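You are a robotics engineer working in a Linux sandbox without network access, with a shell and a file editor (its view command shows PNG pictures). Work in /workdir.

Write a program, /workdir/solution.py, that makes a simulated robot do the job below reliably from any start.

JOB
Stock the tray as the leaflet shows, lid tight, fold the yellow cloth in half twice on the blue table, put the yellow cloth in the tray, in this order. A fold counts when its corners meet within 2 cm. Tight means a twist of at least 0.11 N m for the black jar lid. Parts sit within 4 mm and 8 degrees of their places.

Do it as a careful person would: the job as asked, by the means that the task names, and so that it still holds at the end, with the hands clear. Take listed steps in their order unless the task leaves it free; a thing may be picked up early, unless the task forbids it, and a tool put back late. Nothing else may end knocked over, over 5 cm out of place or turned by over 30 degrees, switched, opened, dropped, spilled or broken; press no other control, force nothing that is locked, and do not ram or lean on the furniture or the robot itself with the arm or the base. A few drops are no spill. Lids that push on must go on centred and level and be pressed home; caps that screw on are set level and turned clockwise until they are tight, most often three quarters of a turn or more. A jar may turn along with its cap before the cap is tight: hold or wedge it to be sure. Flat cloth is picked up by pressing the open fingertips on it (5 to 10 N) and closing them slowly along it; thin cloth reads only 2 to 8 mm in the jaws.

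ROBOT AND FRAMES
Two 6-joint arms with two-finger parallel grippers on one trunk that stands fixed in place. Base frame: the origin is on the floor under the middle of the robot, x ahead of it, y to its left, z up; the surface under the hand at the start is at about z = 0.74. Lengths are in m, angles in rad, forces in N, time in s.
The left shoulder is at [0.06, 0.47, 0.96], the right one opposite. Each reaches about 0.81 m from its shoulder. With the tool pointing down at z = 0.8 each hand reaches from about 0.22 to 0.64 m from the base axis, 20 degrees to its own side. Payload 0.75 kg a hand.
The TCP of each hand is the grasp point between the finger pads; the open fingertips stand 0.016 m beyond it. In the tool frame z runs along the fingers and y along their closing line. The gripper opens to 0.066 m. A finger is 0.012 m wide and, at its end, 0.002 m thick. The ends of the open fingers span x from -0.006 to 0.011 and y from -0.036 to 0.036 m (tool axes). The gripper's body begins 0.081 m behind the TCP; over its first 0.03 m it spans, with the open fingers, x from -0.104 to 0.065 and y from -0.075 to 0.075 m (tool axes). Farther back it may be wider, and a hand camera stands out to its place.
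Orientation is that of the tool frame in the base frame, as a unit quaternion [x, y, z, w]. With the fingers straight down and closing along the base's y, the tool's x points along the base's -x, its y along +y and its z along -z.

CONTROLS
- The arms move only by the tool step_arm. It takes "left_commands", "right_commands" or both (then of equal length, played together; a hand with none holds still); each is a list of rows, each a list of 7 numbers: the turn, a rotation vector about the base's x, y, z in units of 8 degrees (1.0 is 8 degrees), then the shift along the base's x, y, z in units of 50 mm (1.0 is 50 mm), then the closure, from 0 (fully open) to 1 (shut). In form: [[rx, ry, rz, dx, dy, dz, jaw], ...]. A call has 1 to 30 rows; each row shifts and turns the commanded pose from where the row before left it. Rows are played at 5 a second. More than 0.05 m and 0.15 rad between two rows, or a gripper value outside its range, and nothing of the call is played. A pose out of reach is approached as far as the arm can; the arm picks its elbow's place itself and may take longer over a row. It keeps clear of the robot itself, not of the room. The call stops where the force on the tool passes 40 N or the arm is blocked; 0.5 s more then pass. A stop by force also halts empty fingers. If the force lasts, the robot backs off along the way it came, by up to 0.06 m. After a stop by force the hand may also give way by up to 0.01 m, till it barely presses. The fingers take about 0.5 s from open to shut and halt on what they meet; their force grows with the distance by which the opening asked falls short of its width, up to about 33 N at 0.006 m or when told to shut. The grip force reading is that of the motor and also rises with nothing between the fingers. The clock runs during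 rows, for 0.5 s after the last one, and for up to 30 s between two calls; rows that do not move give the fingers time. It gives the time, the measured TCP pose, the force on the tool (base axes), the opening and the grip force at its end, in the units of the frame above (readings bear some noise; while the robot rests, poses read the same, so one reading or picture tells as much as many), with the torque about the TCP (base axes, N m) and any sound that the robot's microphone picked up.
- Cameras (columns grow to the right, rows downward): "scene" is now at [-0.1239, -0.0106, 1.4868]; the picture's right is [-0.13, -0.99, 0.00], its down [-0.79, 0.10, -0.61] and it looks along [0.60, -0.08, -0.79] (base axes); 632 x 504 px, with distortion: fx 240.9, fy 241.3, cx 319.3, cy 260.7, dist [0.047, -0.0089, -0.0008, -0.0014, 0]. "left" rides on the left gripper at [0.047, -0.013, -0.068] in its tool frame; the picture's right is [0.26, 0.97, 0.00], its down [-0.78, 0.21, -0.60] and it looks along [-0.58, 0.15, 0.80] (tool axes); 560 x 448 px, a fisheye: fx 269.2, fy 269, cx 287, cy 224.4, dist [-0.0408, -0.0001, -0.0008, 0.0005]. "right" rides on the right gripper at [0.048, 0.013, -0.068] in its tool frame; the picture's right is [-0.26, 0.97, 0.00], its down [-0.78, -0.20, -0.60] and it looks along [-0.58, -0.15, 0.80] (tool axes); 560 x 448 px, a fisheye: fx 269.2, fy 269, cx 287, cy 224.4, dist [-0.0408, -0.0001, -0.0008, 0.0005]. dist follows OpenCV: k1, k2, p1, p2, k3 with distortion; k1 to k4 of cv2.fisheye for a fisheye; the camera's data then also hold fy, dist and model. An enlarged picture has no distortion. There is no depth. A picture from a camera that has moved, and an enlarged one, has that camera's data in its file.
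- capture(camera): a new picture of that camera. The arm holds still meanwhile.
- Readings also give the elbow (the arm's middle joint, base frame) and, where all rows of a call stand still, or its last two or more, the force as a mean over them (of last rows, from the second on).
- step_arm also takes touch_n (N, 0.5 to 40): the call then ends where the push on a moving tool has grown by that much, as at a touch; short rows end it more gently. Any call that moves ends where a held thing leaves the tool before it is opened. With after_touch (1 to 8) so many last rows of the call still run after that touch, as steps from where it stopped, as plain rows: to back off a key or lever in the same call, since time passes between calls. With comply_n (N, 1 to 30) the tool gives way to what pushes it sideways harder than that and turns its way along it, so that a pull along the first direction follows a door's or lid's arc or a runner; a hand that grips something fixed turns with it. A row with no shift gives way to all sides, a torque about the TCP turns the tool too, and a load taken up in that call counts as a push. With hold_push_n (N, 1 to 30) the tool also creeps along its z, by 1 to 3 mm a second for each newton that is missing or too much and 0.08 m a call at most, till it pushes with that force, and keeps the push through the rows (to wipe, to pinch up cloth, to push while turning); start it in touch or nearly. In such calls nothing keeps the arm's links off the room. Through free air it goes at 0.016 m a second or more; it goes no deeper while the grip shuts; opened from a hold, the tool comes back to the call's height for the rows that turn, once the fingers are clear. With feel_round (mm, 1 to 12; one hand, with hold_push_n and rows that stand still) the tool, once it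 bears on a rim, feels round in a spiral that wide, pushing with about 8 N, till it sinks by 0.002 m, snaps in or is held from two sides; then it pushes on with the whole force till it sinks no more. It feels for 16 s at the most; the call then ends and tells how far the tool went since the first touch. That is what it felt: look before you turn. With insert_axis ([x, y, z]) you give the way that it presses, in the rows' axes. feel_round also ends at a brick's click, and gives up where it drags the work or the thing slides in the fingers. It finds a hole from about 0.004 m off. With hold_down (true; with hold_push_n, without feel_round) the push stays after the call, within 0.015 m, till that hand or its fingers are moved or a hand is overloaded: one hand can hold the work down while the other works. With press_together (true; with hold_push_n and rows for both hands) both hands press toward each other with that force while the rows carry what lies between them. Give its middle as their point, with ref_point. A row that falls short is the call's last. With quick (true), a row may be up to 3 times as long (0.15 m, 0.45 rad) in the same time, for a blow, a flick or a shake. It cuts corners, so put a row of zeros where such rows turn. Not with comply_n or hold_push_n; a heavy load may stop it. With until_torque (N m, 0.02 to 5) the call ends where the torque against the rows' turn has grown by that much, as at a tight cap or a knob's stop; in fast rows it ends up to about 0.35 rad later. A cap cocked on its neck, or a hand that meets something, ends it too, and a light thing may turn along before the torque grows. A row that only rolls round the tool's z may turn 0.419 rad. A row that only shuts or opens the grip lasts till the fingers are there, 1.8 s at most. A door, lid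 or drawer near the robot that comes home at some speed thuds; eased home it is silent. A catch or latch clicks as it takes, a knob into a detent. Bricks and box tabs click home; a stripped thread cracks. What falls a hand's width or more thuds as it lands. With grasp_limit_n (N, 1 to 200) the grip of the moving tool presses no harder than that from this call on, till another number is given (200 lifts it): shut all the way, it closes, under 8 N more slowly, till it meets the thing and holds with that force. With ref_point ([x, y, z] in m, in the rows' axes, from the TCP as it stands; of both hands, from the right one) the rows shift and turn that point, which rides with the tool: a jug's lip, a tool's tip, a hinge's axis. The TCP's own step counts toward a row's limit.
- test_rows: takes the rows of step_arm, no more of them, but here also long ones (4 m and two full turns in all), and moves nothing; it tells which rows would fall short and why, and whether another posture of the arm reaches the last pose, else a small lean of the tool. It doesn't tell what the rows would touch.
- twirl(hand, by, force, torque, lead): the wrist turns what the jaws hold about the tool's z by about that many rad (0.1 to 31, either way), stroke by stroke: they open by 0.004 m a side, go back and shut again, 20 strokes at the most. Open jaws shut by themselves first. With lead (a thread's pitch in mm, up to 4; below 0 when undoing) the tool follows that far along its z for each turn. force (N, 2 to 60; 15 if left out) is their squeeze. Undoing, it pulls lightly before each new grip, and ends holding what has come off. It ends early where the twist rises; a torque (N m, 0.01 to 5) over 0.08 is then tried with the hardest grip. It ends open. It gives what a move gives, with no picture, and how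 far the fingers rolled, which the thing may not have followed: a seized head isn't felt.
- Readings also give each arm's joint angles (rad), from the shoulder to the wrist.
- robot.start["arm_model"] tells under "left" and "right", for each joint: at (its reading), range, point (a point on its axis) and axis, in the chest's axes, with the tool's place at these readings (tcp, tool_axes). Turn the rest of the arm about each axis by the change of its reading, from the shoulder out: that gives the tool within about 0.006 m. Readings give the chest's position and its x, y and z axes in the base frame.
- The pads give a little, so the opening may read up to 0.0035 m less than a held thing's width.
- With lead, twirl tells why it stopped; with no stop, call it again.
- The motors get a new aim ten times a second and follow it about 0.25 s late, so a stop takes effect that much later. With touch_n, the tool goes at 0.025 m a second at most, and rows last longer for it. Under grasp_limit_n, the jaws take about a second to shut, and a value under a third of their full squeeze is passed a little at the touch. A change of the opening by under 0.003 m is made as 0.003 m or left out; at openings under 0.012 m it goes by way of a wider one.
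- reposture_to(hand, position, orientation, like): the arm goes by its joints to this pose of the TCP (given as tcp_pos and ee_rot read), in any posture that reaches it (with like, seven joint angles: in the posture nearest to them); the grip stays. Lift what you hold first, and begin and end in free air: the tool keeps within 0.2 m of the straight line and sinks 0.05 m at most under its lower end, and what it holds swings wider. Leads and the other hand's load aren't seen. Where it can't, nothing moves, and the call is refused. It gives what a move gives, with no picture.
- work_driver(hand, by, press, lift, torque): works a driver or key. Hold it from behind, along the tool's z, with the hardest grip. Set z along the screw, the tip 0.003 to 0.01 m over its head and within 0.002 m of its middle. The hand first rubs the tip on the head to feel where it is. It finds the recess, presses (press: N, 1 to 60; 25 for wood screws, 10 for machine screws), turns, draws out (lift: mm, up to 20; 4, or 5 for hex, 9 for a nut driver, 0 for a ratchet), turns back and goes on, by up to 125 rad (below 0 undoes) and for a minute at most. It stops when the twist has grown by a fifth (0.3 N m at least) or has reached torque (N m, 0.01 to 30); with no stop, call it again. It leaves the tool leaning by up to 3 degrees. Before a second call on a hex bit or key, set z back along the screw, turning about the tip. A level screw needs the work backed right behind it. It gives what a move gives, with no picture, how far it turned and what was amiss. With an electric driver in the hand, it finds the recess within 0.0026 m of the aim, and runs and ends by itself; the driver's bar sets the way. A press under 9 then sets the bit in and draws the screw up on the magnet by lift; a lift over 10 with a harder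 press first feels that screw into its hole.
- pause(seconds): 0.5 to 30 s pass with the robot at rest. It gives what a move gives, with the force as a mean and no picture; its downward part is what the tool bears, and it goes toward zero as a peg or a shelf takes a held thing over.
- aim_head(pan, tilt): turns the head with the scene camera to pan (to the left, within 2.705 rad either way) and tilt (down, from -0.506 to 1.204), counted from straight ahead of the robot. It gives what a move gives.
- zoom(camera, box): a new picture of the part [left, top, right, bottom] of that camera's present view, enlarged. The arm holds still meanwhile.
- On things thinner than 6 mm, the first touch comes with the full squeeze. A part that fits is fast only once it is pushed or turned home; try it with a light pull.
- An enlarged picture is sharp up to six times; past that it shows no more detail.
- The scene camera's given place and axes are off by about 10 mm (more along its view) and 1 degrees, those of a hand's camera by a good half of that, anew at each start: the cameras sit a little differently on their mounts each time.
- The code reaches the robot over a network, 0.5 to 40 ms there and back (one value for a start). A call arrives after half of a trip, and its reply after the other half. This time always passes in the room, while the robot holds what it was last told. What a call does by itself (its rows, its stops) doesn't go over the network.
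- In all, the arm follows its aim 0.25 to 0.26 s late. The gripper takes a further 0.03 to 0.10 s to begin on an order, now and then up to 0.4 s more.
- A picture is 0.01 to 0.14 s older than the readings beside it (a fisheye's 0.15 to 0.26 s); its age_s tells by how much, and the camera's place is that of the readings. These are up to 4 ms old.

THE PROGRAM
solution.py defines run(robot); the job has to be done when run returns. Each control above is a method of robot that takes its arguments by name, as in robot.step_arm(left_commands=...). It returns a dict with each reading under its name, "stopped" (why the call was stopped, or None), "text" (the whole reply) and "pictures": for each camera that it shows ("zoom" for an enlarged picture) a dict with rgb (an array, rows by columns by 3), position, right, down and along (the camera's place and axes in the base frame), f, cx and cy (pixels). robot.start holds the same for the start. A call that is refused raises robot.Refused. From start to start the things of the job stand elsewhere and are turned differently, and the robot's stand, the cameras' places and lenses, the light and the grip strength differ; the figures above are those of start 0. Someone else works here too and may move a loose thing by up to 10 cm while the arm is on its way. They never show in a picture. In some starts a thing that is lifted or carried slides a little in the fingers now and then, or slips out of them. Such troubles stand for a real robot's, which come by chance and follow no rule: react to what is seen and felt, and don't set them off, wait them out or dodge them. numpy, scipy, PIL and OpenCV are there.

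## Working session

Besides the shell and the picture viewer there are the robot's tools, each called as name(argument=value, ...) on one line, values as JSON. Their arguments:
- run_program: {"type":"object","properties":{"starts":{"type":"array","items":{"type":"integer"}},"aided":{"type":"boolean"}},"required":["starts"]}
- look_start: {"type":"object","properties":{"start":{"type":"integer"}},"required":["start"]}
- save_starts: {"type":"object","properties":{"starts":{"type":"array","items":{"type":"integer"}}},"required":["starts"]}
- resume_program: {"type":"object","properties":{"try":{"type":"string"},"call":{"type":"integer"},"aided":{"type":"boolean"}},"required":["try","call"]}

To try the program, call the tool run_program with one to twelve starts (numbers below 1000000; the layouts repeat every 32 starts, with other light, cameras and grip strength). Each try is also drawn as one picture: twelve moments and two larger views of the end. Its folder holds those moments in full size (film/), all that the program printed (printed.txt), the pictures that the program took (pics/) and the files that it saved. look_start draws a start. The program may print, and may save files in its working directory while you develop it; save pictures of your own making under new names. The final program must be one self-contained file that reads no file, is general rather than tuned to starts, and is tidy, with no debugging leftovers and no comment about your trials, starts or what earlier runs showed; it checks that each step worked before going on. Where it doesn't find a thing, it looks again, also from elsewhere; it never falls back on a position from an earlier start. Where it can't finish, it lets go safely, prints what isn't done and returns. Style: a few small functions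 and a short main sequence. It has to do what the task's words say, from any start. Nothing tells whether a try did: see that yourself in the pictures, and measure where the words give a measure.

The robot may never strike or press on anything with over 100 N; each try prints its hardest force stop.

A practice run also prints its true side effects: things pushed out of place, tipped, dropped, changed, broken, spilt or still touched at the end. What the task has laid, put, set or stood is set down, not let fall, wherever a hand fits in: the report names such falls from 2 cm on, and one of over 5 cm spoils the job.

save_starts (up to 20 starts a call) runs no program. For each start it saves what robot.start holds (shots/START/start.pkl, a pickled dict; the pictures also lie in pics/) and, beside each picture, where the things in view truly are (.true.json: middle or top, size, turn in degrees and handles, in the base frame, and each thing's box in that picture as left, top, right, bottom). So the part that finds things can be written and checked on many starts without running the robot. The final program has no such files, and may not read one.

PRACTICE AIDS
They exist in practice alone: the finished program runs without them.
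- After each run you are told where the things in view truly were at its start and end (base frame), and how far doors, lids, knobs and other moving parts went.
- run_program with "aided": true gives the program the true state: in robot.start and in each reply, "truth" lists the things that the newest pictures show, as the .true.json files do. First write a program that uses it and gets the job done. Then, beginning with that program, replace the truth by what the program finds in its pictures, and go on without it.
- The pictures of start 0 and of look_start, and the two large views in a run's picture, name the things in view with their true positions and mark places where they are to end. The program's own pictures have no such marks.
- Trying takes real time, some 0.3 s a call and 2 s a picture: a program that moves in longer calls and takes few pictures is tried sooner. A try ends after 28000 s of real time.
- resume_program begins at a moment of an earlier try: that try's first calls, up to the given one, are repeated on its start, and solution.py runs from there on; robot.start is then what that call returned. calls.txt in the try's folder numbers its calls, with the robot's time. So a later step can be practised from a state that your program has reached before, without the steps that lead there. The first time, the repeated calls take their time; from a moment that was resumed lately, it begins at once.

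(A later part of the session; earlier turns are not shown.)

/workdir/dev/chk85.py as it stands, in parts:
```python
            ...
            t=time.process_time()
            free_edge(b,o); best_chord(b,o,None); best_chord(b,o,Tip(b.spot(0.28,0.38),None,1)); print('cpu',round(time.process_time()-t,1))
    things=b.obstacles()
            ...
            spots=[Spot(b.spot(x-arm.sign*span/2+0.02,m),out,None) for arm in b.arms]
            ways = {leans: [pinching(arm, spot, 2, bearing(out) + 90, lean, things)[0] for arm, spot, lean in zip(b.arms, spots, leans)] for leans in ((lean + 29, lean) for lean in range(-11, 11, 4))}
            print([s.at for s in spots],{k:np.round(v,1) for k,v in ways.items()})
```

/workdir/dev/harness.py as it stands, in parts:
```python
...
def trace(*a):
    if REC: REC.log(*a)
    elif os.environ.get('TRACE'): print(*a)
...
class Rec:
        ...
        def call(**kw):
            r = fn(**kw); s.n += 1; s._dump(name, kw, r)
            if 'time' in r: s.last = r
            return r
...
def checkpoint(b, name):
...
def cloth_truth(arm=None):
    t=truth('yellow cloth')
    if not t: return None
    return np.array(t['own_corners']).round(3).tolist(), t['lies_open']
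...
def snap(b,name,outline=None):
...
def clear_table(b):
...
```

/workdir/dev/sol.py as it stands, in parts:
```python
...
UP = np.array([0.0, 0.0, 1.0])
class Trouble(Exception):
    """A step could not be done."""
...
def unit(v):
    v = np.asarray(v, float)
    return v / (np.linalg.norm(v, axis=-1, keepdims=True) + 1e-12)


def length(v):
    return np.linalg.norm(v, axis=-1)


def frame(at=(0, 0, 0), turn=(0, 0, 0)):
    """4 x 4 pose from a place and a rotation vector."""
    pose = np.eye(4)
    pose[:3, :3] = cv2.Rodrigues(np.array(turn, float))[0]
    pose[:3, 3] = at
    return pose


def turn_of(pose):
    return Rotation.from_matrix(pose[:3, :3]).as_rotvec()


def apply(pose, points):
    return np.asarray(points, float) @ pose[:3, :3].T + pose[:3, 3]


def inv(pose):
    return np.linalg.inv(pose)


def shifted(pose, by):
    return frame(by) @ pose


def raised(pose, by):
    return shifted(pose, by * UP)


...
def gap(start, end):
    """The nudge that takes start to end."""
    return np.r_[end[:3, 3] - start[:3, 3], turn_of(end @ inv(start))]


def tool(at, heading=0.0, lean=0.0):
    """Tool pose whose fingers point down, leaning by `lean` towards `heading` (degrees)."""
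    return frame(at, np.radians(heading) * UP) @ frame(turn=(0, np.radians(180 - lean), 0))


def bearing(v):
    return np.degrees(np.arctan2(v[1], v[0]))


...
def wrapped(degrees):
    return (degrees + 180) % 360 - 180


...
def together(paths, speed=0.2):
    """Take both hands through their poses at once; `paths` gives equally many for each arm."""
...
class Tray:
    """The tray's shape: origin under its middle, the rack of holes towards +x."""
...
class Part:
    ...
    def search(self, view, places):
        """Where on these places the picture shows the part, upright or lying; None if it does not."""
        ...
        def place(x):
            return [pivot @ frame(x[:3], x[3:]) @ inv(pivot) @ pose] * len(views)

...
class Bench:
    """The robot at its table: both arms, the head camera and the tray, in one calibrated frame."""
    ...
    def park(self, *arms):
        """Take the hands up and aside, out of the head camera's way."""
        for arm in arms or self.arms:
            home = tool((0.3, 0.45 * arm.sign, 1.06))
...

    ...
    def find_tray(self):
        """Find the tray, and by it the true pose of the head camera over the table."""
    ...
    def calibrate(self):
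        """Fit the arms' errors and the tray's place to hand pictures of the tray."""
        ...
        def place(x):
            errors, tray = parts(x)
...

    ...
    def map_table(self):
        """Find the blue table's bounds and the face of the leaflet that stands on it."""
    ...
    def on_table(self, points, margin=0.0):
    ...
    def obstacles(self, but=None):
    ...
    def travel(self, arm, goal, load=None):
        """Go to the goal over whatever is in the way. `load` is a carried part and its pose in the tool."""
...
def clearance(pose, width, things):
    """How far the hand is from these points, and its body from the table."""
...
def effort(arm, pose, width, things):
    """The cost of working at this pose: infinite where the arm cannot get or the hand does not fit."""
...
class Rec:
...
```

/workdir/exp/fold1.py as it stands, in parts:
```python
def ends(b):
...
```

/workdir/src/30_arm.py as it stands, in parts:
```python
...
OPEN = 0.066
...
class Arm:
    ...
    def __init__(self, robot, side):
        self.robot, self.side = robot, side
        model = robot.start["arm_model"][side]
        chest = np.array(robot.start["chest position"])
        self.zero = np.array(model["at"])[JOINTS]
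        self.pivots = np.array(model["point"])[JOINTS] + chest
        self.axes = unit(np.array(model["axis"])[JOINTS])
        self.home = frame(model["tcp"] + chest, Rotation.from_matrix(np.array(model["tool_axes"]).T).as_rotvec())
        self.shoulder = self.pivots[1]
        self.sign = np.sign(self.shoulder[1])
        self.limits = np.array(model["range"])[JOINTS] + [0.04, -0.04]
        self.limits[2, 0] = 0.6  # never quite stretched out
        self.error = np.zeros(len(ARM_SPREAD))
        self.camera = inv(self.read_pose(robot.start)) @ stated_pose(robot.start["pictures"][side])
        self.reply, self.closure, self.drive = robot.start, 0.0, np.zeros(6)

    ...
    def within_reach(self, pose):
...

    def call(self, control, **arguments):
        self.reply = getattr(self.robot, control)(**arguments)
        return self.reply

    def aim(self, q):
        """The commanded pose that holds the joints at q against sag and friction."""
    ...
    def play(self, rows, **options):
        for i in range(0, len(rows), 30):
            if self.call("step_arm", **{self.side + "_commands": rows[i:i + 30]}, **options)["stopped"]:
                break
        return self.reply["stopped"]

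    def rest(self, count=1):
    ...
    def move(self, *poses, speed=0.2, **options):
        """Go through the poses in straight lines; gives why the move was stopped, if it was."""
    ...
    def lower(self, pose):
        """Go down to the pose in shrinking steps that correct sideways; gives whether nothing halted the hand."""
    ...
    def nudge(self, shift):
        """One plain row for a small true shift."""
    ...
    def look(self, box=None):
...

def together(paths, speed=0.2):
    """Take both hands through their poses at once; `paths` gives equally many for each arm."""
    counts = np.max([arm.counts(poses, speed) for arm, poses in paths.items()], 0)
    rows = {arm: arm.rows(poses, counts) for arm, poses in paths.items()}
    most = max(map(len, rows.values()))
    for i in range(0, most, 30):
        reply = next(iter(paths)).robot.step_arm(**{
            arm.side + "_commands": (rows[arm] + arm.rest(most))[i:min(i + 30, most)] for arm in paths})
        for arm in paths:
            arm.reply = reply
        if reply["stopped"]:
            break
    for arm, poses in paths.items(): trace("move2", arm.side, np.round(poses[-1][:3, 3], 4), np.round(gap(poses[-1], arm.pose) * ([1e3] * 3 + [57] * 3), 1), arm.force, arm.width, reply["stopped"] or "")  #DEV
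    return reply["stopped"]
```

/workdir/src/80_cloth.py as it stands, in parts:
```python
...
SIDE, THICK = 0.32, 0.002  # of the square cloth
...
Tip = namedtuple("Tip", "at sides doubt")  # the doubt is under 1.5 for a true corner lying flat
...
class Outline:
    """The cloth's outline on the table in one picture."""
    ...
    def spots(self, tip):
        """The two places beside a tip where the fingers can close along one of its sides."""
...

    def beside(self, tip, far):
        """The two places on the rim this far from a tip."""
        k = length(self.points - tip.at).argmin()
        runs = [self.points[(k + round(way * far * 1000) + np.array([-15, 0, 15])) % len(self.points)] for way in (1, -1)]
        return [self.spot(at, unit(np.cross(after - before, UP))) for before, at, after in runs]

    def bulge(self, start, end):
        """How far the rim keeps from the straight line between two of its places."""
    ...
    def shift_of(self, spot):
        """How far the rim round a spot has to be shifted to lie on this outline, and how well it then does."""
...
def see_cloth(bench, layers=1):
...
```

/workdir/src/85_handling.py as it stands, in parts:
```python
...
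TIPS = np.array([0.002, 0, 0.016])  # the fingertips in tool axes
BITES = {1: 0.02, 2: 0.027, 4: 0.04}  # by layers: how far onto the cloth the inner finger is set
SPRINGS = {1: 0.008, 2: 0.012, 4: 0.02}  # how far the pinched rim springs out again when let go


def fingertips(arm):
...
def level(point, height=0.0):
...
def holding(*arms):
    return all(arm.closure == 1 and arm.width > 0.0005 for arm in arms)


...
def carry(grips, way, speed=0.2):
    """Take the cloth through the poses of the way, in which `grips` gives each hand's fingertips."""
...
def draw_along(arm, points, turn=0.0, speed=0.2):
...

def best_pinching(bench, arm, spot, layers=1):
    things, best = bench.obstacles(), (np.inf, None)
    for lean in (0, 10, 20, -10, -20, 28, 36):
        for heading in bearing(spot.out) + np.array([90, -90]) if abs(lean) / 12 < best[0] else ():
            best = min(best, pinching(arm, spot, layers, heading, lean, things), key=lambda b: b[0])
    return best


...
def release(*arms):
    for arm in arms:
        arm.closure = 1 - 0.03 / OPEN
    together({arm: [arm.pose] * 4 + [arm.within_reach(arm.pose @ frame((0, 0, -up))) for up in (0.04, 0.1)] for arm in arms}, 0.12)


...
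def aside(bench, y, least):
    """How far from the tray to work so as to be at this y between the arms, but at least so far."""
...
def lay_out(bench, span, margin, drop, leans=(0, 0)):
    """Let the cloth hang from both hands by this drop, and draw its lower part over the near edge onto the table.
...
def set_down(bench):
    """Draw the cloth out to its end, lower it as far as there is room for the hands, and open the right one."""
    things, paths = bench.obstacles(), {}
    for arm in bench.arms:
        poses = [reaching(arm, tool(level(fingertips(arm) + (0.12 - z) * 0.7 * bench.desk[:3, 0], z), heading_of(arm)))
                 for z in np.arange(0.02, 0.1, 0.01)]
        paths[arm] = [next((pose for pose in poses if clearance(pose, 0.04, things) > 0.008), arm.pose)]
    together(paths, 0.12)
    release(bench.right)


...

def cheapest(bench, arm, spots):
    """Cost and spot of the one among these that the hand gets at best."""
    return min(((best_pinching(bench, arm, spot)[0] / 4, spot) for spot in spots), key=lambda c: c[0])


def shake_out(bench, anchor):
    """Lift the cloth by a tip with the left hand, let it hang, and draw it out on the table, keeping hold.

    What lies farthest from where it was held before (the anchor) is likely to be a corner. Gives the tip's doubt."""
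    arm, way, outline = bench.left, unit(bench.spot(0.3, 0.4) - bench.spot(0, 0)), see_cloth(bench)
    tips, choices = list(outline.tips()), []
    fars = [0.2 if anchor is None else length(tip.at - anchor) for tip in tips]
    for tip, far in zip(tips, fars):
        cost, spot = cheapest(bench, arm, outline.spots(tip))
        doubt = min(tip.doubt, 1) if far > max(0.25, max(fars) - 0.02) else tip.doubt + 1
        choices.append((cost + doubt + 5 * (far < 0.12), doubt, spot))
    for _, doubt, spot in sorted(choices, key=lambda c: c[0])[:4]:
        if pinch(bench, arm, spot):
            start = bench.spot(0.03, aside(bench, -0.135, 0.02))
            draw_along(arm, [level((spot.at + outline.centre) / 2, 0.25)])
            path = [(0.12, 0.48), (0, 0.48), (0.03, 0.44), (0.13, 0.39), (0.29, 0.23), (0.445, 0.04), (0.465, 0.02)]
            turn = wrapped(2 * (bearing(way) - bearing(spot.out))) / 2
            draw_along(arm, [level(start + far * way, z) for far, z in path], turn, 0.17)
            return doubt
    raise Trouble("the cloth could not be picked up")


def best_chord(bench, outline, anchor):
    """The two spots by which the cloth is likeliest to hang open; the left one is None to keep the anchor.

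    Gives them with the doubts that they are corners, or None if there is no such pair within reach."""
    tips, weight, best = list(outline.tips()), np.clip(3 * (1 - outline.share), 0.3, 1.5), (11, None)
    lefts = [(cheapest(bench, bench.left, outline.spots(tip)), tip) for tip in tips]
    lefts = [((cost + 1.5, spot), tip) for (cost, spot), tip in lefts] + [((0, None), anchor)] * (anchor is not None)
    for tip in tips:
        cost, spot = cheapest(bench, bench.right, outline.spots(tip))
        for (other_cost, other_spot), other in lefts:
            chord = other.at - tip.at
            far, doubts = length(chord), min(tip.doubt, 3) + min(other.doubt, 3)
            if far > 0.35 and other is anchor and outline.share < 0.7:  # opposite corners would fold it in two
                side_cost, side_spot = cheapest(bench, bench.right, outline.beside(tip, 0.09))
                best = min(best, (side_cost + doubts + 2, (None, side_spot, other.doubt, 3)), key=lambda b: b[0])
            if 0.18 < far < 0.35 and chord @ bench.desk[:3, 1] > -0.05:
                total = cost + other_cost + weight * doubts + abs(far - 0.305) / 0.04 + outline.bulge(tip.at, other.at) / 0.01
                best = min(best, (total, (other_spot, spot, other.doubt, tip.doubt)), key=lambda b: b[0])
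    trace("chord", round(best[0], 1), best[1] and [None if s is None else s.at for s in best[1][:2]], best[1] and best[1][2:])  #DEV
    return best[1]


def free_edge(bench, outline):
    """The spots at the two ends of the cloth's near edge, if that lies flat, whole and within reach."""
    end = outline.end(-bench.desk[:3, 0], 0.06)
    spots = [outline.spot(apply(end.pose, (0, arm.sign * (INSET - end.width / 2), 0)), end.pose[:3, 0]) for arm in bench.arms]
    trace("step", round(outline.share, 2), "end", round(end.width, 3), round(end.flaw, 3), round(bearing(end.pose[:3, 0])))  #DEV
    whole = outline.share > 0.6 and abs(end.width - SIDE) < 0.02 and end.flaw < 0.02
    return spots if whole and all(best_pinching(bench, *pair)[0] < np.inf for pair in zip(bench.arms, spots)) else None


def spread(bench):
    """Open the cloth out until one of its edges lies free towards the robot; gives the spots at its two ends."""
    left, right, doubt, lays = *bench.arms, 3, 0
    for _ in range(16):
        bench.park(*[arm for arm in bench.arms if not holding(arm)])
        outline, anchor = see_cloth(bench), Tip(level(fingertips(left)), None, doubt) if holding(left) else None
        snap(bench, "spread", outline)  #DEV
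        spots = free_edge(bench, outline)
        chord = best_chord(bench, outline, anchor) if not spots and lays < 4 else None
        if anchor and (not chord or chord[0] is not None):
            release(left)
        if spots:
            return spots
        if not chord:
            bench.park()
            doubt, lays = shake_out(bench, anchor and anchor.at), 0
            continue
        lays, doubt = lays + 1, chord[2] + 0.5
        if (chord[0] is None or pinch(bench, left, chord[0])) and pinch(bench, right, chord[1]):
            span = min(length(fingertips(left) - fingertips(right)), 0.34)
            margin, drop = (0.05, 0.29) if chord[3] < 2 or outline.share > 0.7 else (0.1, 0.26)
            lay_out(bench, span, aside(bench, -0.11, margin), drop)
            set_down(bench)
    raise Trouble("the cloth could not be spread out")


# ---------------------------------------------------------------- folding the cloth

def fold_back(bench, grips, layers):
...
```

View /tmp/m.png

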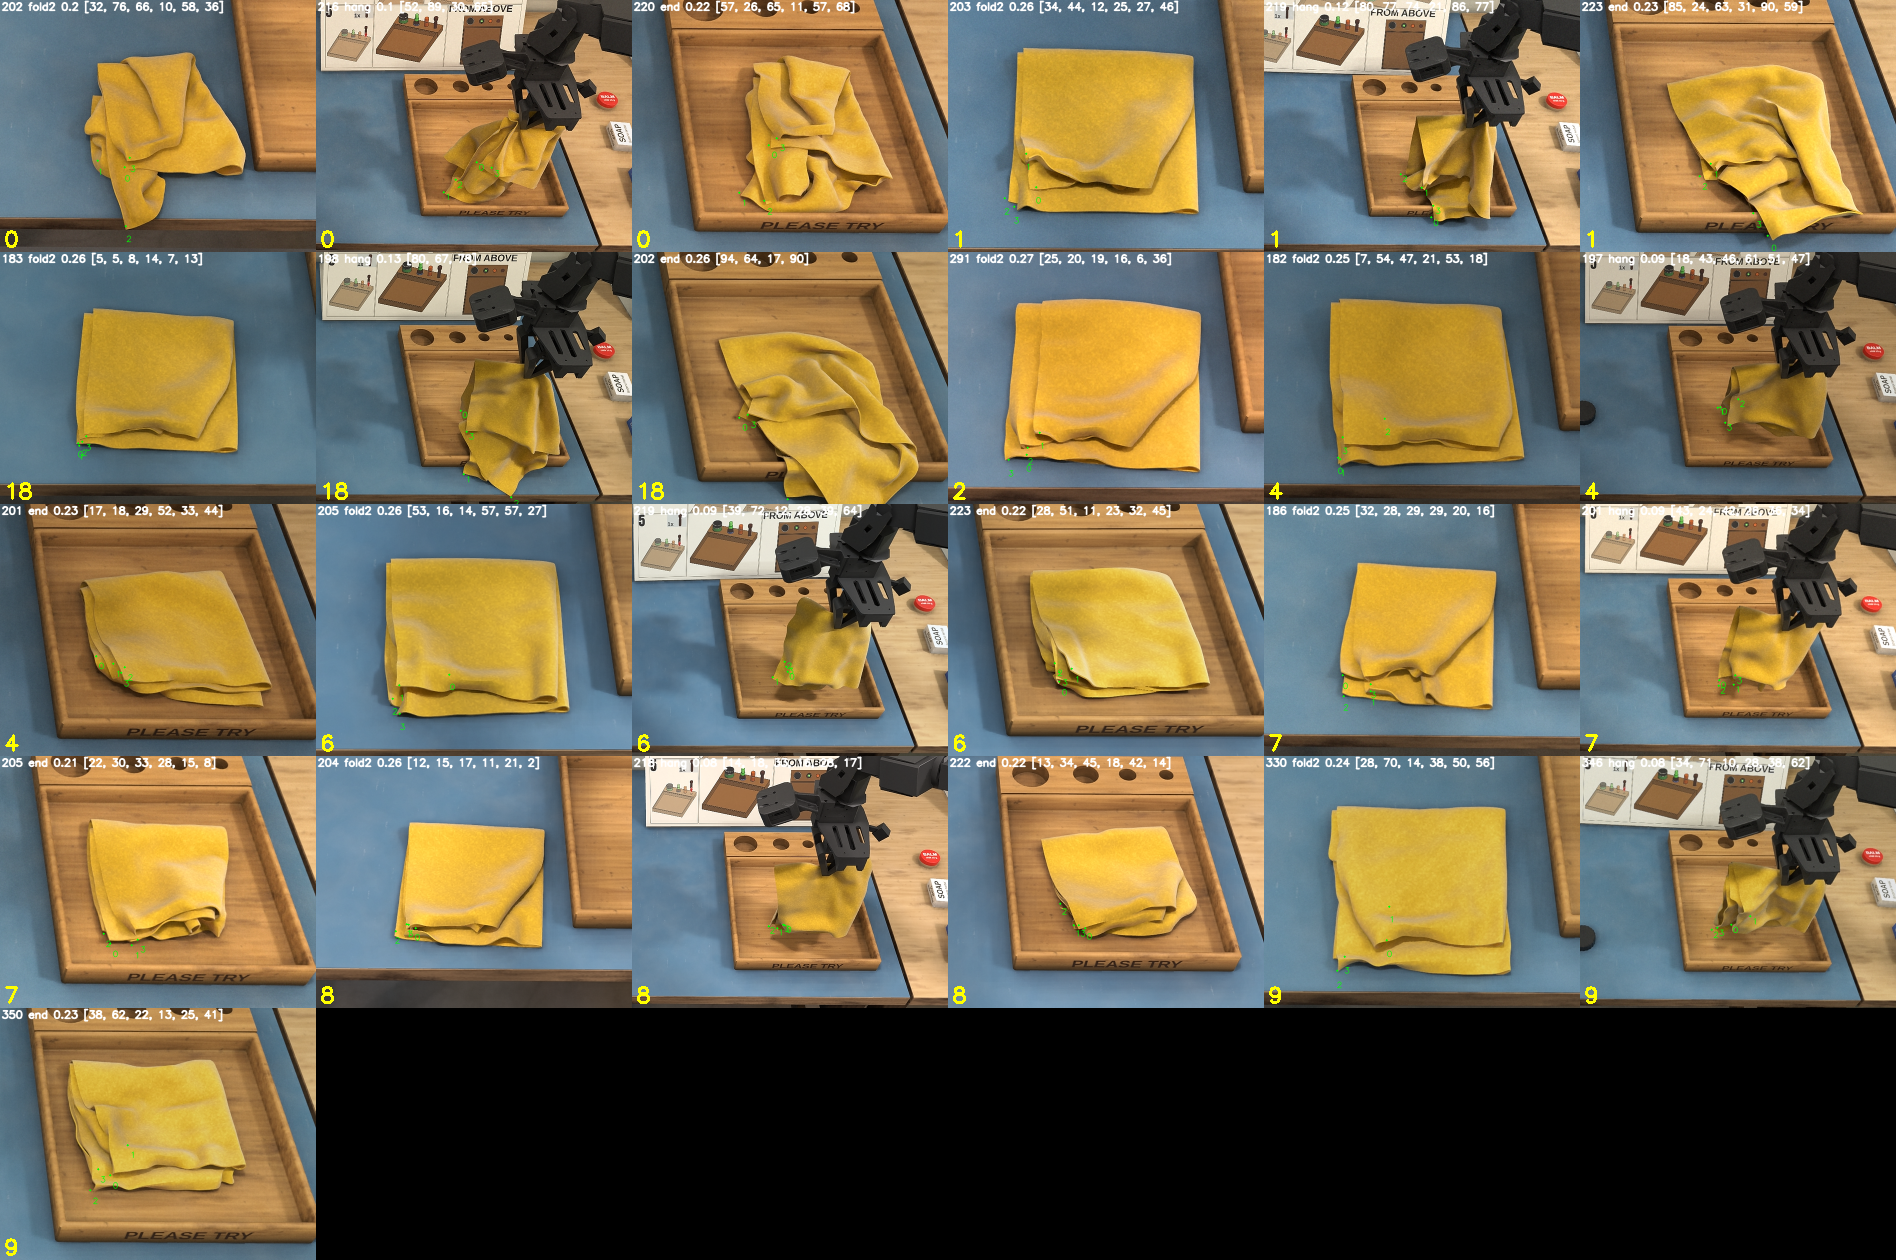

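```bash
cd /workdir && sed -n '1,8p;/^def pinch(/,/^def release/p;/^def fold_back/,/^def first_fold/p' dev/old85b.txt; for r in 020 022; do for s in 0 1 2 3 4 5 6 7 8 9 18 22; do echo -n "$r $s: "; grep -h "\] pinch\|\] snap fold" runs/${r}_start$s/log.txt | sed -E 's/.*pinch (.).*width (\S+).*/\1\2/; s/.*snap (fold.).*/\1/' | sed 's/0\.00//' | tr '\n' ' '; echo; done; done
```

```text
# ---------------------------------------------------------------- handling the cloth

TIPS = np.array([0.002, 0, 0.016])  # the fingertips in tool axes
BITES = {1: 0.032, 2: 0.04, 4: 0.054}  # by layers: how far onto the cloth the inner finger is set


def fingertips(arm):
    return apply(arm.pose, TIPS)
def pinch(bench, arm, spot, layers=1, turn=0.0):
    """Pinch the cloth up at a spot, where the hand's camera finds that; gives whether the fingers hold it."""
    pose = pinch_pose(bench, arm, spot, layers, turn)[1]
    if pose is None:
        return False
    arm.closure = 1 - (BITES[layers] + 0.008) / OPEN
    bench.travel(arm, arm.within_reach(raised(pose, 0.09)))
    shift, miss = Outline(bench, arm.look(), spot.at, 0.1, THICK * layers).shift_of(spot)
    trace("spot", arm.side, spot.at, np.round(shift * 1000), round(miss * 1000, 1))  #DEV
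    pose = shifted(pose, shift)
    arm.move(raised(pose, 0.03))
    arm.lower(raised(pose, 0.005))
    arm.press(7)
    inward = -spot.out * arm.width / 2
    closures, arm.closure = np.linspace(arm.closure, 1, 8)[1:], 1.0
    arm.press(7, [arm.nudge(inward / 7)[:6] + [float(closure)] for closure in closures] + arm.rest(3))
    arm.move(shifted(pose, inward + 0.02 * UP), speed=0.1)
    arm.look()  #DEV
    trace("pinch", arm.side, spot.at, round(bearing(spot.out)), np.round(pose[:3, 2], 2), "width", arm.width, "tips", fingertips(arm), "truth", cloth_truth(arm))  #DEV
    return holding(arm)


def release(*arms):
def fold_back(bench, arms, layers):
    """Bring the held end onto the free one and let go there, if that lies flat and square; gives whether it did."""
    end = see_cloth(bench, layers).end(-bench.desk[:3, 0])
    held = apply(inv(end.pose), [fingertips(arm) for arm in arms])
    trace("trailing", layers, round(end.width, 3), round(end.flaw, 3), round(bearing(end.pose[:3, 0])), held.round(3).tolist())  #DEV
    if abs(end.width - SIDE / layers) > 0.02 or end.flaw > 0.022 or -held[:, 0].mean() < 0.18:
        return False
    paths, headings = {}, {}
    for arm, y in zip(arms, held[:, 1] - held[:, 1].mean() + (layers - 1) * -VARIANT["off"]):
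        start, goal = fingertips(arm), apply(end.pose, (-BITES[layers], y, 0))
        paths[arm] = [level(start + part * (goal - start), z) for part, z in ((0.35, 0.115), (0.78, 0.065), (1, 0.004 + 0.005 * layers))]
        headings[arm] = heading_of(arm, wrapped(2 * (bearing(end.pose[:3, 0]) - bearing(arm.pose[:3, 1]))) / 2)
    guide(paths, headings, 0.1)
    snap(bench, "held")  #DEV
    release(*arms)
    return True


def first_fold(bench):
020 0: l22 r2 r17 l2 r16 fold1 r85 fold2 r47 
020 1: l23 r29 r23 l32 r29 fold1 r29 fold2 r64 
020 2: l27 r23 r2 l82 r23 r23 r27 l2 r9 fold1 r31 fold2 r0.0452 
020 3: l2 r21 r26 r23 l2 r25 fold1 r81 l72 r81 r26 r29 l31 r23 r35 r25 l32 r27 r23 
020 4: l84 r22 l26 r19 fold1 r34 fold2 r64 
020 5: l27 r2 l23 l27 r9 l31 l23 l27 l74 l31 l27 l31 l27 l2 
020 6: l22 r24 r2 l27 r18 fold1 r75 fold2 r3 
020 7: l22 r2 l21 r22 fold1 r33 fold2 r78 
020 8: l23 r25 r23 l25 r77 fold1 r41 fold2 r32 
020 9: l25 r27 r25 l27 r77 fold1 r27 l32 l25 r75 l2 r25 fold1 r27 fold2 r45 
020 18: l9 r2 l15 r15 fold1 r29 fold2 r7 
020 22: l19 r25 r19 r22 l22 l25 l93 l25 l19 r31 r5 l25 r28 l28 
022 0: l22 r18 r17 l2 r16 l23 r2 l25 r23 l16 r2 fold1 r9 l0.0 
022 1: l17 l23 r17 l2 r26 l2 r0.0 r2 l0.0 l17 r23 
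022 2: l23 r27 r2 r0.0 r23 l0.0 l16 l27 r27 r23 
022 3: l25 r2 r0.0 r23 l2 r25 l06 r17 r23 r0.0 
022 4: l23 r0.0 r11 r24 l14 r0.0 l77 r17 l19 r0.0 r0.0 r0.0 l28 
022 5: l2 r16 l16 r0.0 r2 l0.0 l08 r16 r23 r2 r31 
022 6: l15 r19 r0.0 r24 r19 l16 r62 r16 r2 
022 7: l25 r0.0 r19 l18 r16 fold1 r83 l18 
022 8: l23 l18 r0.0 r31 r23 l04 l0.0 l07 r22 l2 r22 l2 r22 fold1 r23 l22 
022 9: l22 r22 r0.0 r0.0 r18 l18 r15 fold1 r18 l25 fold2 r25 
022 18: l22 r24 l2 r0.0 r18 r22 l15 r13 fold1 r86 l81 
022 22: l28 l74 l15 l22 l19 r25 r0.0 r19 l19 r15 fold1 r43 l15 fold2 
```

```bash
cd /workdir && cat > exp/twopress.py <<'EOF'
VARIANT={}
def run(robot):
    robot=Rec(robot); b=Bench(robot)
    together({b.left:[tool((0.3,0.2,0.80),0,20)], b.right:[tool((0.3,-0.06,0.785),0,0)]})
    for k in range(3):
        try:
            rows=[[0,0,0,0,0,0,0.3]]*5 if k<2 else [[0,0,0,0,0.08,0,c] for c in (0.45,0.6,0.75,0.9,1)]+[[0,0,0,0,0,0,1]]*3
            r=robot.step_arm(left_commands=rows,right_commands=rows,hold_push_n=7,insert_axis=[0,0,-1])
            print(r['text'][:900])
        except robot.Refused as e: print('refused',e)
EOF
python3 build.py exp/twopress.py
```

```text
(no output)
```

run_program(starts=[0])

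```text
start 0: the program ran to its end; ended at 7 s after 4 calls; force stops 0; side effects: none; picture: runs/023_start0/film.png
truly, at the start (base frame, m): white tester jar middle [0.428, 0.024, 0.766], turned -115.0 degrees; tester spray middle [0.358, 0.119, 0.779], turned 15.0 degrees; orange roll-on middle [0.615, 0.052, 0.775], turned -66.0 degrees; massage stick middle [0.475, -0.083, 0.749], turned -88.0 degrees; black jar lid middle [0.501, 0.01, 0.747], turned -99.0 degrees; yellow cloth middle [0.541, 0.269, 0.758], its own corners [[0.503, 0.198, 0.741], [0.442, 0.336, 0.742], [0.588, 0.251, 0.767], [0.619, 0.146, 0.741]], 29% lying open; blue table top [0.546, 0.018, 0.74], turned 90.0 degrees; tray top [0.416, -0.282, 0.746], turned -90.0 degrees; wooden tray middle [0.45, -0.282, 0.755], turned -90.0 degrees; red coupling middle [0.516, 0.572, 0.748], turned 90.0 degrees
truly, at the end (base frame, m): white tester jar middle [0.428, 0.024, 0.766], turned -115.0 degrees; tester spray middle [0.358, 0.119, 0.779], turned 15.0 degrees; orange roll-on middle [0.615, 0.052, 0.775], turned -66.0 degrees; massage stick middle [0.475, -0.083, 0.749], turned -88.0 degrees; black jar lid middle [0.501, 0.01, 0.747], turned -99.0 degrees; yellow cloth middle [0.541, 0.269, 0.758], its own corners [[0.503, 0.198, 0.741], [0.442, 0.336, 0.742], [0.588, 0.251, 0.767], [0.619, 0.146, 0.741]], 29% lying open; blue table top [0.546, 0.018, 0.74], turned 90.0 degrees; tray top [0.416, -0.282, 0.746], turned -90.0 degrees; wooden tray middle [0.45, -0.282, 0.755], turned -90.0 degrees; red coupling middle [0.516, 0.572, 0.748], turned 90.0 degrees
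_width: 0.046
left_grip_force: 0.1
left_joint angles: [1.009, 0.344, 0.0, 2.208, -0.66, 0.492, 1.583]
left_elbow: [0.144, 0.3371, 1.222]
right_tcp_pos: [0.3021, -0.0574, 0.775]
right_ee_rot: [-0.001, 1.0, 0.002, 0.002]
right_ft_force: [-1.8, -2.0, 3.6]
right_mean force: [-2.52, -4.4, 2.73]
right_ft_torque: [-0.16, 0.15, -0.03]
right_grip_width: 0.046
right_grip_force: 0.1
right_joint angles: [1.04, 0.689, 0.0, 1.522, 0.0, 0.927, 1.037]
right_elbow: [0.1801, -0.2658, 1.1538]
left joints allow a turn about the tool's z of: [4.538, -1.396]
right joints allow a turn about the tool's z of: [1.92, -4.014]
chest position: [-0.0001, 0.0, 0.9599]
chest axes: [[1.0, 0.0, 0.0], [0.0, 1.0, 0.0], [0.0
time: 5.3
left_tcp_pos: [0.301, 0.1965, 0.7702]
left_ee_rot: [-0.002, 0.985, 0.001, 0.174]
left_ft_force: [0.9, 0.1, 3.6]
left_mean force: [0.12, -0.24, 3.38]
left_ft_torque: [0.18, 0.02, 0.11]
left_grip_width: 0.046
left_grip_force: 0.0
left_joint angles: [1.009, 0.389, 0.0, 2.21, -0.717, 0.457, 1.648]
left_elbow: [0.1501, 0.3271, 1.215]
right_tcp_pos: [0.3024, -0.0571, 0.7596]
right_ee_rot: [-0.001, 1.0, 0.003, 0.002]
right_ft_force: [-1.2, -1.3, 3.3]
right_mean force: [-1.15, -2.36, 3.0]
right_ft_torque: [-0.17, 0.15, -0.04]
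right_grip_width: 0.046
right_grip_force: 0.1
right_joint angles: [1.04, 0.721, 0.0, 1.522, 0.0, 0.894, 1.037]
right_elbow: [0.183, -0.261, 1.1461]
left joints allow a turn about the tool's z of: [2.443, -1.396]
right joints allow a turn about the tool's z of: [1.92, -4.014]
chest position: [-0.0001, 0.0, 0.9599]
chest axes: [[1.0, 0.0, 0.0], [0.0, 1.0, 0.0], [0.0
time: 7.4
left_tcp_pos: [0.3004, 0.2159, 0.7618]
left_ee_rot: [-0.002, 0.985, -0.001, 0.174]
left_ft_force: [-0.4, -0.4, 4.1]
left_mean force: [1.8, -3.08, -0.57]
left_ft_torque: [0.2, 0.0, 0.13]
left_grip_width: 0.0
left_grip_force: 25.9
left_joint angles: [0.976, 0.386, 0.0, 2.276, -0.82, 0.398, 1.731]
left_elbow: [0.1539, 0.331, 1.2151]
right_tcp_pos: [0.3053, -0.045, 0.7583]
right_ee_rot: [0.001, 1.0, -0.005, -0.001]
right_ft_force: [-7.5, -17.3, 12.1]
right_mean force: [-7.63, -15.53, 11.05]
right_ft_torque: [0.02, 0.08, 0.04]
right_grip_width: 0.0
right_grip_force: 24.1
right_joint angles: [1.049, 0.764, 0.0, 1.438, -0.003, 0.949, 1.051]
right_elbow: [0.185, -0.2529, 1.1349]
left joints allow a turn about the tool's z of: [2.269, -1.222]
right joints allow a turn about the tool's z of: [1.92, -4.014]
chest position: [-0.0003, -0.0002, 0.9599]
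chest axes: [[1.0, 0.0, 0.0002], [0.0,
```

```bash
cd /workdir && cp src/85_handling.py dev/old85c.txt && python3 - <<'EOF'
import re
p='src/85_handling.py'; s=open(p).read()
def sub(name,new):
    global s
    m=re.search(r'^def %s\(.*?(?=^def |^# ---|\Z)'%name,s,re.S|re.M); assert m,name
    s=s[:m.start()]+new.strip('\n')+'\n\n\n'+s[m.end():]
s=s.replace('''BITES = {1: 0.02, 2: 0.027, 4: 0.04}  # by layers: how far onto the cloth the inner finger is set
SPRINGS = {1: 0.008, 2: 0.012, 4: 0.02}  # how far the pinched rim springs out again when let go
''','''BITES = {1: 0.03, 2: 0.036, 4: 0.044}  # by layers: how far onto the cloth the inner finger is set
CREASE = 0.012  # how much of a bite stays in the crease when the fingers let go

Pick = namedtuple("Pick", "cost spot pose")
''').replace('arm.width > 0.0005','arm.width > 0.0008')
sub('pinching','''
def pinching(bench, arm, spot, layers, heading, lean, things):
    """A way to close the fingers over the rim, the outer one on the table."""
    span, rise = BITES[layers] + 0.008, THICK * (layers - 0.4)
    centre = frame(level(spot.at + (0.008 - span / 2) * spot.out, rise / 2), rise / span * np.cross(UP, spot.out))
    toe = TIPS + (np.clip(lean / 800, -0.006, 0.007), 0, 0)  # a leaning finger stands on its corner
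    pose = centre @ tool((0, 0, 0), heading, lean) @ frame(-toe)
    roll = abs(wrapped(heading - bearing(spot.at - arm.shoulder))) / 90
    cost = effort(arm, pose, span, things) if bench.on_table(spot.at + 0.008 * spot.out) else np.inf
    return Pick(cost + abs(lean) / 12 + roll ** 2, spot, pose)
''')
sub('best_pinching','''
def best_pinching(bench, arm, spots):
    things, best = bench.obstacles(), Pick(np.inf, None, None)
    for lean in (0, 10, 20, -10, -20, 28, 36):
        for spot in spots if abs(lean) / 12 < best.cost else ():
            picks = [pinching(bench, arm, spot, 1, bearing(spot.out) + turn, lean, things) for turn in (90, -90)]
            best = min(best, *picks, key=lambda pick: pick.cost)
    return best
''')
sub('pinch','''
def sweep(picks):
    """Bear down on the open fingertips and close them, the inner finger keeping its place."""
    down = unit(sum(arm.way(-UP) for arm in picks)).tolist()
    play_both({arm: arm.rest(5) for arm in picks}, hold_push_n=7, insert_axis=down)
    rows = {}
    for arm, pick in picks.items():
        step, arm.bite = arm.nudge(-pick.spot.out * (arm.width / 2 + 0.004) / 6)[:6], arm.width - 0.008
        closures, arm.closure, arm.drive[1] = np.linspace(arm.closure, 1, 7)[1:], 1.0, 1
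        rows[arm] = [step + [float(closure)] for closure in closures] + arm.rest(3)
    before = {arm: fingertips(arm) for arm in picks}  #DEV
    play_both(rows, hold_push_n=7, insert_axis=down)
    for arm, pick in picks.items(): trace("sweep", arm.side, arm.width, "lag", round(1000 * (arm.bite / 2 + 0.004 + (fingertips(arm) - before[arm]) @ pick.spot.out), 1), "off", np.round(1000 * (before[arm] - apply(pick.pose, TIPS)), 1), arm.force)  #DEV
    together({arm: [raised(arm.pose, 0.008)] for arm in picks}, 0.1)


def pinch(bench, picks, layers=1):
    """Pinch the cloth up with one or both hands, where their cameras find the spots; gives whether they hold it."""
    if any(pick.cost == np.inf for pick in picks.values()):
        return False
    for arm, pick in picks.items():
        arm.closure = 1 - (BITES[layers] + 0.008) / OPEN
        bench.travel(arm, arm.within_reach(pick.pose @ frame((0, 0, -0.09))))
        shift, miss = Outline(bench, arm.look(), pick.spot.at, 0.1, THICK * layers).shift_of(pick.spot)
        trace("spot", arm.side, pick.spot.at, np.round(shift * 1000), round(miss * 1000, 1))  #DEV
        picks[arm] = pick._replace(pose=shifted(pick.pose, shift))
        arm.move(raised(picks[arm].pose, 0.03))
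        arm.lower(raised(picks[arm].pose, 0.005))
    sweep(picks)
    # a loop with a flat top keeps the fingers apart and lets its inner layer go: take a deeper bite
    again = {arm: pick for arm, pick in picks.items() if layers == 2 and arm.width > 0.006 or not holding(arm)}
    for arm, pick in again.items():
        arm.grip(BITES[layers] + 0.016)
        arm.lower(raised(shifted(pick.pose, -0.004 * pick.spot.out), 0.005))
        arm.move(raised(shifted(pick.pose, -0.004 * pick.spot.out), 0.005), speed=0.08)
    if again:
        sweep(again)
    for arm, pick in picks.items(): arm.look(); trace("pinch", arm.side, pick.spot.at, round(bearing(pick.spot.out)), np.round(pick.pose[:3, 2], 2), "width", arm.width, "again" if arm in again else "", "tips", fingertips(arm), "truth", cloth_truth(arm))  #DEV
    return holding(*picks)
''')
s=s.replace('''        arm.lower(raised(shifted(pick.pose, -0.004 * pick.spot.out), 0.005))
''','')
s=s.replace('arm.closure = 1 - 0.03 / OPEN','arm.closure = 1 - 0.05 / OPEN').replace('clearance(pose, 0.04, things)','clearance(pose, 0.05, things)')
sub('cheapest','')
s=s.replace('\n\n\n\n\ndef shake_out','\n\ndef shake_out')
sub('shake_out','''
def shake_out(bench, anchor):
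    """Lift the cloth by a tip with the left hand, let it hang, and draw it out on the table, keeping hold.

    What lies farthest from where it was held before (the anchor) is likely to be a corner. Gives the tip's doubt."""
    arm, way, outline = bench.left, unit(bench.spot(0.3, 0.4) - bench.spot(0, 0)), see_cloth(bench)
    tips, choices = list(outline.tips()), []
    fars = [0.2 if anchor is None else length(tip.at - anchor) for tip in tips]
    for tip, far in zip(tips, fars):
        pick = best_pinching(bench, arm, outline.spots(tip))
        doubt = min(tip.doubt, 1) if far > max(0.25, max(fars) - 0.02) else tip.doubt + 1
        choices.append((pick.cost / 4 + doubt + 5 * (far < 0.12), doubt, pick))
    for _, doubt, pick in sorted(choices, key=lambda c: c[0])[:4]:
        if pinch(bench, {arm: pick}):
            start = bench.spot(0.03, aside(bench, -0.135, 0.02))
            draw_along(arm, [level(fingertips(arm), 0.04), level((pick.spot.at + outline.centre) / 2, 0.25)])
            path = [(0.12, 0.48), (0, 0.48), (0.03, 0.44), (0.13, 0.39), (0.29, 0.23), (0.445, 0.04), (0.465, 0.02)]
            turn = wrapped(2 * (bearing(way) - bearing(pick.spot.out))) / 2
            draw_along(arm, [level(start + far * way, z) for far, z in path], turn, 0.17)
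            return doubt
    raise Trouble("the cloth could not be picked up")
''')
sub('best_chord','''
def best_chord(bench, outline, anchor):
    """The picks by which the cloth is likeliest to hang open, with none for the left hand if it keeps its anchor.

    Gives them with the doubts that the left and the right one are at corners, or None if no pair will do."""
    left, right = bench.arms
    tips, weight, best = list(outline.tips()), np.clip(3 * (1 - outline.share), 0.3, 1.5), (11, None)
    lefts = [({left: best_pinching(bench, left, outline.spots(tip))}, tip) for tip in tips] + [({}, anchor)] * bool(anchor)
    for tip in tips:
        pick = best_pinching(bench, right, outline.spots(tip))
        for picks, other in lefts:
            chord = other.at - tip.at
            far, doubts = length(chord), min(tip.doubt, 3) + min(other.doubt, 3)
            if far > 0.35 and other is anchor and outline.share < 0.7:  # opposite corners would fold it in two
                side = best_pinching(bench, right, outline.beside(tip, 0.09))
                best = min(best, (side.cost / 4 + doubts + 2, ({right: side}, other.doubt, 3)), key=lambda b: b[0])
            if 0.18 < far < 0.35 and chord @ bench.desk[:3, 1] > -0.05:
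                cost = pick.cost / 4 + sum(p.cost / 4 + 1.5 for p in picks.values()) + weight * doubts
                cost += abs(far - 0.305) / 0.04 + outline.bulge(tip.at, other.at) / 0.01 + 4 * (far < 0.29 and outline.share > 0.6)
                best = min(best, (cost, ({**picks, right: pick}, other.doubt, tip.doubt)), key=lambda b: b[0])
    trace("chord", round(best[0], 1), best[1] and [p.spot.at for p in best[1][0].values()], best[1] and best[1][1:])  #DEV
    return best[1]
''')
sub('free_edge','''
def free_edge(bench, outline):
    """The picks at the two ends of the cloth's near edge, if that lies flat, whole and within reach."""
    end = outline.end(-bench.desk[:3, 0], 0.06)
    trace("step", round(outline.share, 2), "end", round(end.width, 3), round(end.flaw, 3), round(bearing(end.pose[:3, 0])))  #DEV
    if outline.share > 0.6 and abs(end.width - SIDE) < 0.02 and end.flaw < 0.02:
        picks = {arm: best_pinching(bench, arm, [outline.on_end(end, arm.sign, INSET)]) for arm in bench.arms}
        return picks if all(pick.cost < np.inf for pick in picks.values()) else None
''')
sub('spread','''
def spread(bench):
    """Open the cloth out until one of its edges lies free towards the robot; gives the picks at its two ends."""
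    left, right, doubt, lays = *bench.arms, 3, 0
    for _ in range(16):
        bench.park(*[arm for arm in bench.arms if not holding(arm)])
        outline, anchor = see_cloth(bench), Tip(level(fingertips(left)), None, doubt) if holding(left) else None
        snap(bench, "spread", outline)  #DEV
        edge = free_edge(bench, outline)
        chord = best_chord(bench, outline, anchor) if not edge and lays < 4 else None
        if anchor and (not chord or left in chord[0]):
            release(left)
        if edge:
            return edge
        if not chord:
            bench.park()
            doubt, lays = shake_out(bench, anchor and anchor.at), 0
        elif pinch(bench, chord[0]):
            span = min(length(fingertips(left) - fingertips(right)), 0.34)
            margin, drop = (0.05, 0.29) if chord[2] < 2 or outline.share > 0.7 else (0.1, 0.26)
            lay_out(bench, span, aside(bench, -0.11, margin), drop)
            set_down(bench)
            doubt, lays = chord[1] + 0.5, lays + 1
        else:
            release(*chord[0])
            lays += 0.5
    raise Trouble("the cloth could not be spread out")
''')
s=s[:s.index('def fold_back')]+'''def fold(bench, picks, layers, insets, y, leans=(0, 0)):
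    """Take an end by its corners, lay the cloth out from the near edge, and bring that end back onto the other."""
    if not pinch(bench, picks, layers):
        raise Trouble("the cloth could not be picked up")
    span = min(length(fingertips(bench.left) - fingertips(bench.right)) + 0.004, SIDE / layers - sum(insets))
    grips = lay_out(bench, span, aside(bench, y, 0.035 + insets[1]), SIDE - BITES[layers], leans)
    end = see_cloth(bench, layers).end(-bench.desk[:3, 0])
    held = (fingertips(bench.left) + fingertips(bench.right)) / 2
    behind = -apply(inv(end.pose), held)[0]
    trace("trailing", layers, round(end.width, 3), round(end.flaw, 3), round(bearing(end.pose[:3, 0])), round(behind, 3))  #DEV
    if abs(end.width - SIDE / layers) > 0.02 or end.flaw > 0.022 or behind < 0.18:
        raise Trouble("the cloth did not lie flat")
    goal = end.pose @ frame((CREASE - BITES[layers], (insets[0] - insets[1]) / 2, 0), np.pi * UP)
    way = [frame(level(held + part * (goal[:3, 3] - held), z), turn_of(goal))
           for part, z in ((0.35, 0.115), (0.78, 0.065), (1, 0.004 + 0.004 * layers))]
    carry({arm: shifted(grip, (arm.bite - BITES[layers], 0, 0)) for arm, grip in grips.items()}, way, 0.1)
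    snap(bench, "held")  #DEV
    release(*grips)


def first_fold(bench):
    fold(bench, spread(bench), 1, (INSET, INSET), -0.05)


def second_fold(bench):
    bench.park()
    outline = see_cloth(bench, 2)
    snap(bench, "fold1", outline)  #DEV
    end, things = outline.end(-bench.desk[:3, 1]), bench.obstacles()
    trace("end", round(end.width, 3), round(end.flaw, 3), round(bearing(end.pose[:3, 0])), round(outline.share, 3))  #DEV
    insets, leans = VARIANT["second"]  # side by side, the near hand has to lean away from the far one
    picks = {arm: pinching(bench, arm, outline.on_end(end, arm.sign, inset), 2, bearing(end.pose[:3, 0]) + 90, lean, things)
             for arm, inset, lean in zip(bench.arms, insets, leans)}
    trace("costs", [round(p.cost, 1) for p in picks.values()])  #DEV
    fold(bench, picks, 2, insets, -0.11, leans)


def stow(bench):
    """Draw the folded cloth by its outer spine round and over the tray's wall, so that its layers stay flat."""
    arm = bench.right
    bench.park()
    outline = see_cloth(bench, 4)
    snap(bench, "fold2", outline)  #DEV
    end = outline.end(bench.desk[:3, 0])
    trace("end", round(end.width, 3), round(end.flaw, 3), round(bearing(end.pose[:3, 0])), round(outline.share, 3))  #DEV
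    spot = outline.on_end(end, 1, end.width / 2)
    if not pinch(bench, {arm: pinching(bench, arm, spot, 4, bearing(spot.out) + 90, 12, bench.obstacles())}, 4):
        raise Trouble("the folded cloth could not be picked up")
    well, height = bench.tray.pose @ frame((*Tray.WELL, 0)), VARIANT["height"]
    middle = inv(well) @ end.pose @ frame((-SIDE / 4, 0, 0))
    (x, y, _), yaw = middle[:3, 3], turn_of(middle)[2]
    way = [frame((x - x * np.sin(a), y + x - x * np.cos(a), height), (yaw * (1 - a / 1.57) - a) * UP) for a in np.linspace(0, 1.57, 6)]
    way += [frame((0, y, z), -1.57 * UP) for y, z in ((0.03, height), (-0.005, 0.02))]
    grip = tool((SIDE / 4 - arm.bite, 0, 0), 90, 12)
    carry({arm: grip}, [well @ pose for pose in way[:6]], 0.08)
    snap(bench, "hang")  #DEV
    carry({arm: grip}, [well @ pose for pose in way[6:]], 0.08)
    snap(bench, "hang")  #DEV
    release(arm)


'''
open(p,'w').write(s)

p='src/80_cloth.py'; s=open(p).read()
s=s.replace('''    def beside(self''','''    def on_end(self, end, side, inset):
        """The place on a square end this far from its left (1) or right (-1) corner, as seen from outside."""
        return self.spot(apply(end.pose, (0, side * (inset - end.width / 2), 0)), end.pose[:3, 0])

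    def beside(self''')
open(p,'w').write(s)

p='src/30_arm.py'; s=open(p).read()
s=s[:s.index('def together')]+'''def play_both(rows, **options):
    """Play each arm's rows at once; gives why they were stopped, if they were."""
    most = max(map(len, rows.values()))
    for i in range(0, most, 30):
        reply = next(iter(rows)).robot.step_arm(**options, **{
            arm.side + "_commands": (rows[arm] + arm.rest(most))[i:min(i + 30, most)] for arm in rows})
        for arm in rows:
            arm.reply = reply
        if reply["stopped"]:
            break
    return reply["stopped"]


def together(paths, speed=0.2):
    """Take both hands through their poses at once; `paths` gives equally many for each arm."""
    counts = np.max([arm.counts(poses, speed) for arm, poses in paths.items()], 0)
    stopped = play_both({arm: arm.rows(poses, counts) for arm, poses in paths.items()})
    for arm, poses in paths.items(): trace("move2", arm.side, np.round(poses[-1][:3, 3], 4), np.round(gap(poses[-1], arm.pose) * ([1e3] * 3 + [57] * 3), 1), arm.force, arm.width, stopped or "")  #DEV
    return stopped


'''
s=s.replace('''        for i in range(0, len(rows), 30):
            if self.call("step_arm", **{self.side + "_commands": rows[i:i + 30]}, **options)["stopped"]:
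                break
        return self.reply["stopped"]
''','''        return play_both({self: rows}, **options)
''').replace('''    def call(self, control, **arguments):
        self.reply = getattr(self.robot, control)(**arguments)
        return self.reply

''','').replace("self.reply, self.closure, self.drive = robot.start, 0.0, np.zeros(6)","self.reply, self.closure, self.drive, self.bite = robot.start, 0.0, np.zeros(6), 0.0")
open(p,'w').write(s)
EOF
grep -n "\.call(" src/*.py dev/harness.py; cat > exp/cloth2.py <<'EOF'
VARIANT={'limit':330}
def run(robot):
    global INSET
    robot=Rec(robot); b=Bench(robot)
    b.park(); b.find_tray(); b.calibrate(); b.map_table(); clear_table(b); b.park()
    checkpoint(b,'clear')
    k=int(round(robot.start['left_tcp_pos'][0]*1e4))
    INSET=[0.014,0.028][k%2]; VARIANT['second']=[((0.032,0.009),(39,-10)),((0.022,0.009),(34,-8))][k//2%2]
    VARIANT['height']=[0.05,0.07][k//4%2]; BITES[4]=[0.034,0.046][k//8%2]
    trace('variant',INSET,VARIANT,BITES)
    for _ in range(4):
        try:
            first_fold(b); checkpoint(b,'fold1'); second_fold(b); checkpoint(b,'fold2'); stow(b); b.park(); snap(b,'end'); return
        except Trouble as e:
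            print(e); trace('trouble',e); snap(b,'held')
            if robot.last['time']>VARIANT['limit']: return
            if holding(*b.arms): set_down(b)
            release(*b.arms)
EOF
python3 build.py exp/cloth2.py; cat dev/chk85.py; cat dev/apart.py | head -40
```

```text
import sys,os,re; sys.path.insert(0,'/workdir/dev')
os.environ['TRACE']='1'
from clothview import *
import sol,time
sol.VARIANT['inset']=0.013
for s in (6,5,22,18):
    run=f'runs/020_start{s}'; b=state(run,'clear'); log=load(run)
    snaps=[(int(m.group(1)),m.group(2)) for l in open(run+'/log.txt') if (m:=re.match(r'\[(\d+) t=\d+\] snap (\w+)',l))]
    print(s)
    for n,name in snaps:
        if name=='spread':
            e=log[n]; v=View(withpics(run,e)['pictures']['zoom'],b.correction); o=Outline(b,v)
            t=time.process_time()
            free_edge(b,o); best_chord(b,o,None); best_chord(b,o,Tip(b.spot(0.28,0.38),None,1)); print('cpu',round(time.process_time()-t,1))
    things=b.obstacles()
    for y in (-0.05,):
        m=aside(b,y,0.045); print('margin',m)
        for x in (0.08,):
            out=-b.desk[:3,1]; span=0.16-0.026
            spots=[Spot(b.spot(x-arm.sign*span/2+0.02,m),out,None) for arm in b.arms]
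            ways = {leans: [pinching(arm, spot, 2, bearing(out) + 90, lean, things)[0] for arm, spot, lean in zip(b.arms, spots, leans)] for leans in ((lean + 29, lean) for lean in range(-11, 11, 4))}
            print([s.at for s in spots],{k:np.round(v,1) for k,v in ways.items()})
import sys,re; sys.path.insert(0,'/workdir/dev')
from clothview import *
G=np.stack(np.meshgrid(np.arange(-0.13,0.08,0.004),np.arange(-0.084,0.085,0.004),np.arange(-0.25,0.02,0.004),indexing='ij'),-1).reshape(-1,3)
def pts(w): d=hand_distance(G,w); return G[(d<=0)&(d>-0.004)]
def apart(a,wa,b,wb):
    P=pts(wa); d=hand_distance(apply(inv(b)@a,P),wb); k=d.argmin(); return round(d[k]*1e3), P[k].round(3), apply(inv(b)@a,P[k]).round(3)
if __name__=='__main__':
    for s,ns in ((0,(300,303,305)),(7,(190,191,192)),(18,(249,250)),(22,(287,288)),(8,(332,)),(9,(228,229))):
        d=f'runs/022_start{s}'; log=load(d); b=state(d,'clear')
        for n in ns:
            for a in b.arms: a.reply=log[n][3]
            print(s,n,round(b.left.pose[2,3],3),apart(b.left.pose,b.left.width,b.right.pose,b.right.width), re.search(r'z of: (\[[^\]]*\])',log[n][3]['text']).group(1))
    for d in (0.1,0.11,0.12):
        for ll,lr in ((30,0),(35,0),(40,0),(45,0),(30,-10),(35,-10),(40,-10),(35,-5),(40,-5)):
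            L=tool((0,0,0),0,ll)@frame(-TIPS); R=tool((d,0,0),0,lr)@frame(-TIPS); L2=tool((0,0,0),180,-ll)@frame(-TIPS)
            print(d,ll,lr,[apart(L,0.04,raised(R,up),0.04)[0] for up in (0,0.03,0.06)],'flipped',[apart(L2,0.04,raised(R,up),0.04)[0] for up in (0,0.03,0.06)], round(apply(L2,BODY)[:,2].min(),3))
```

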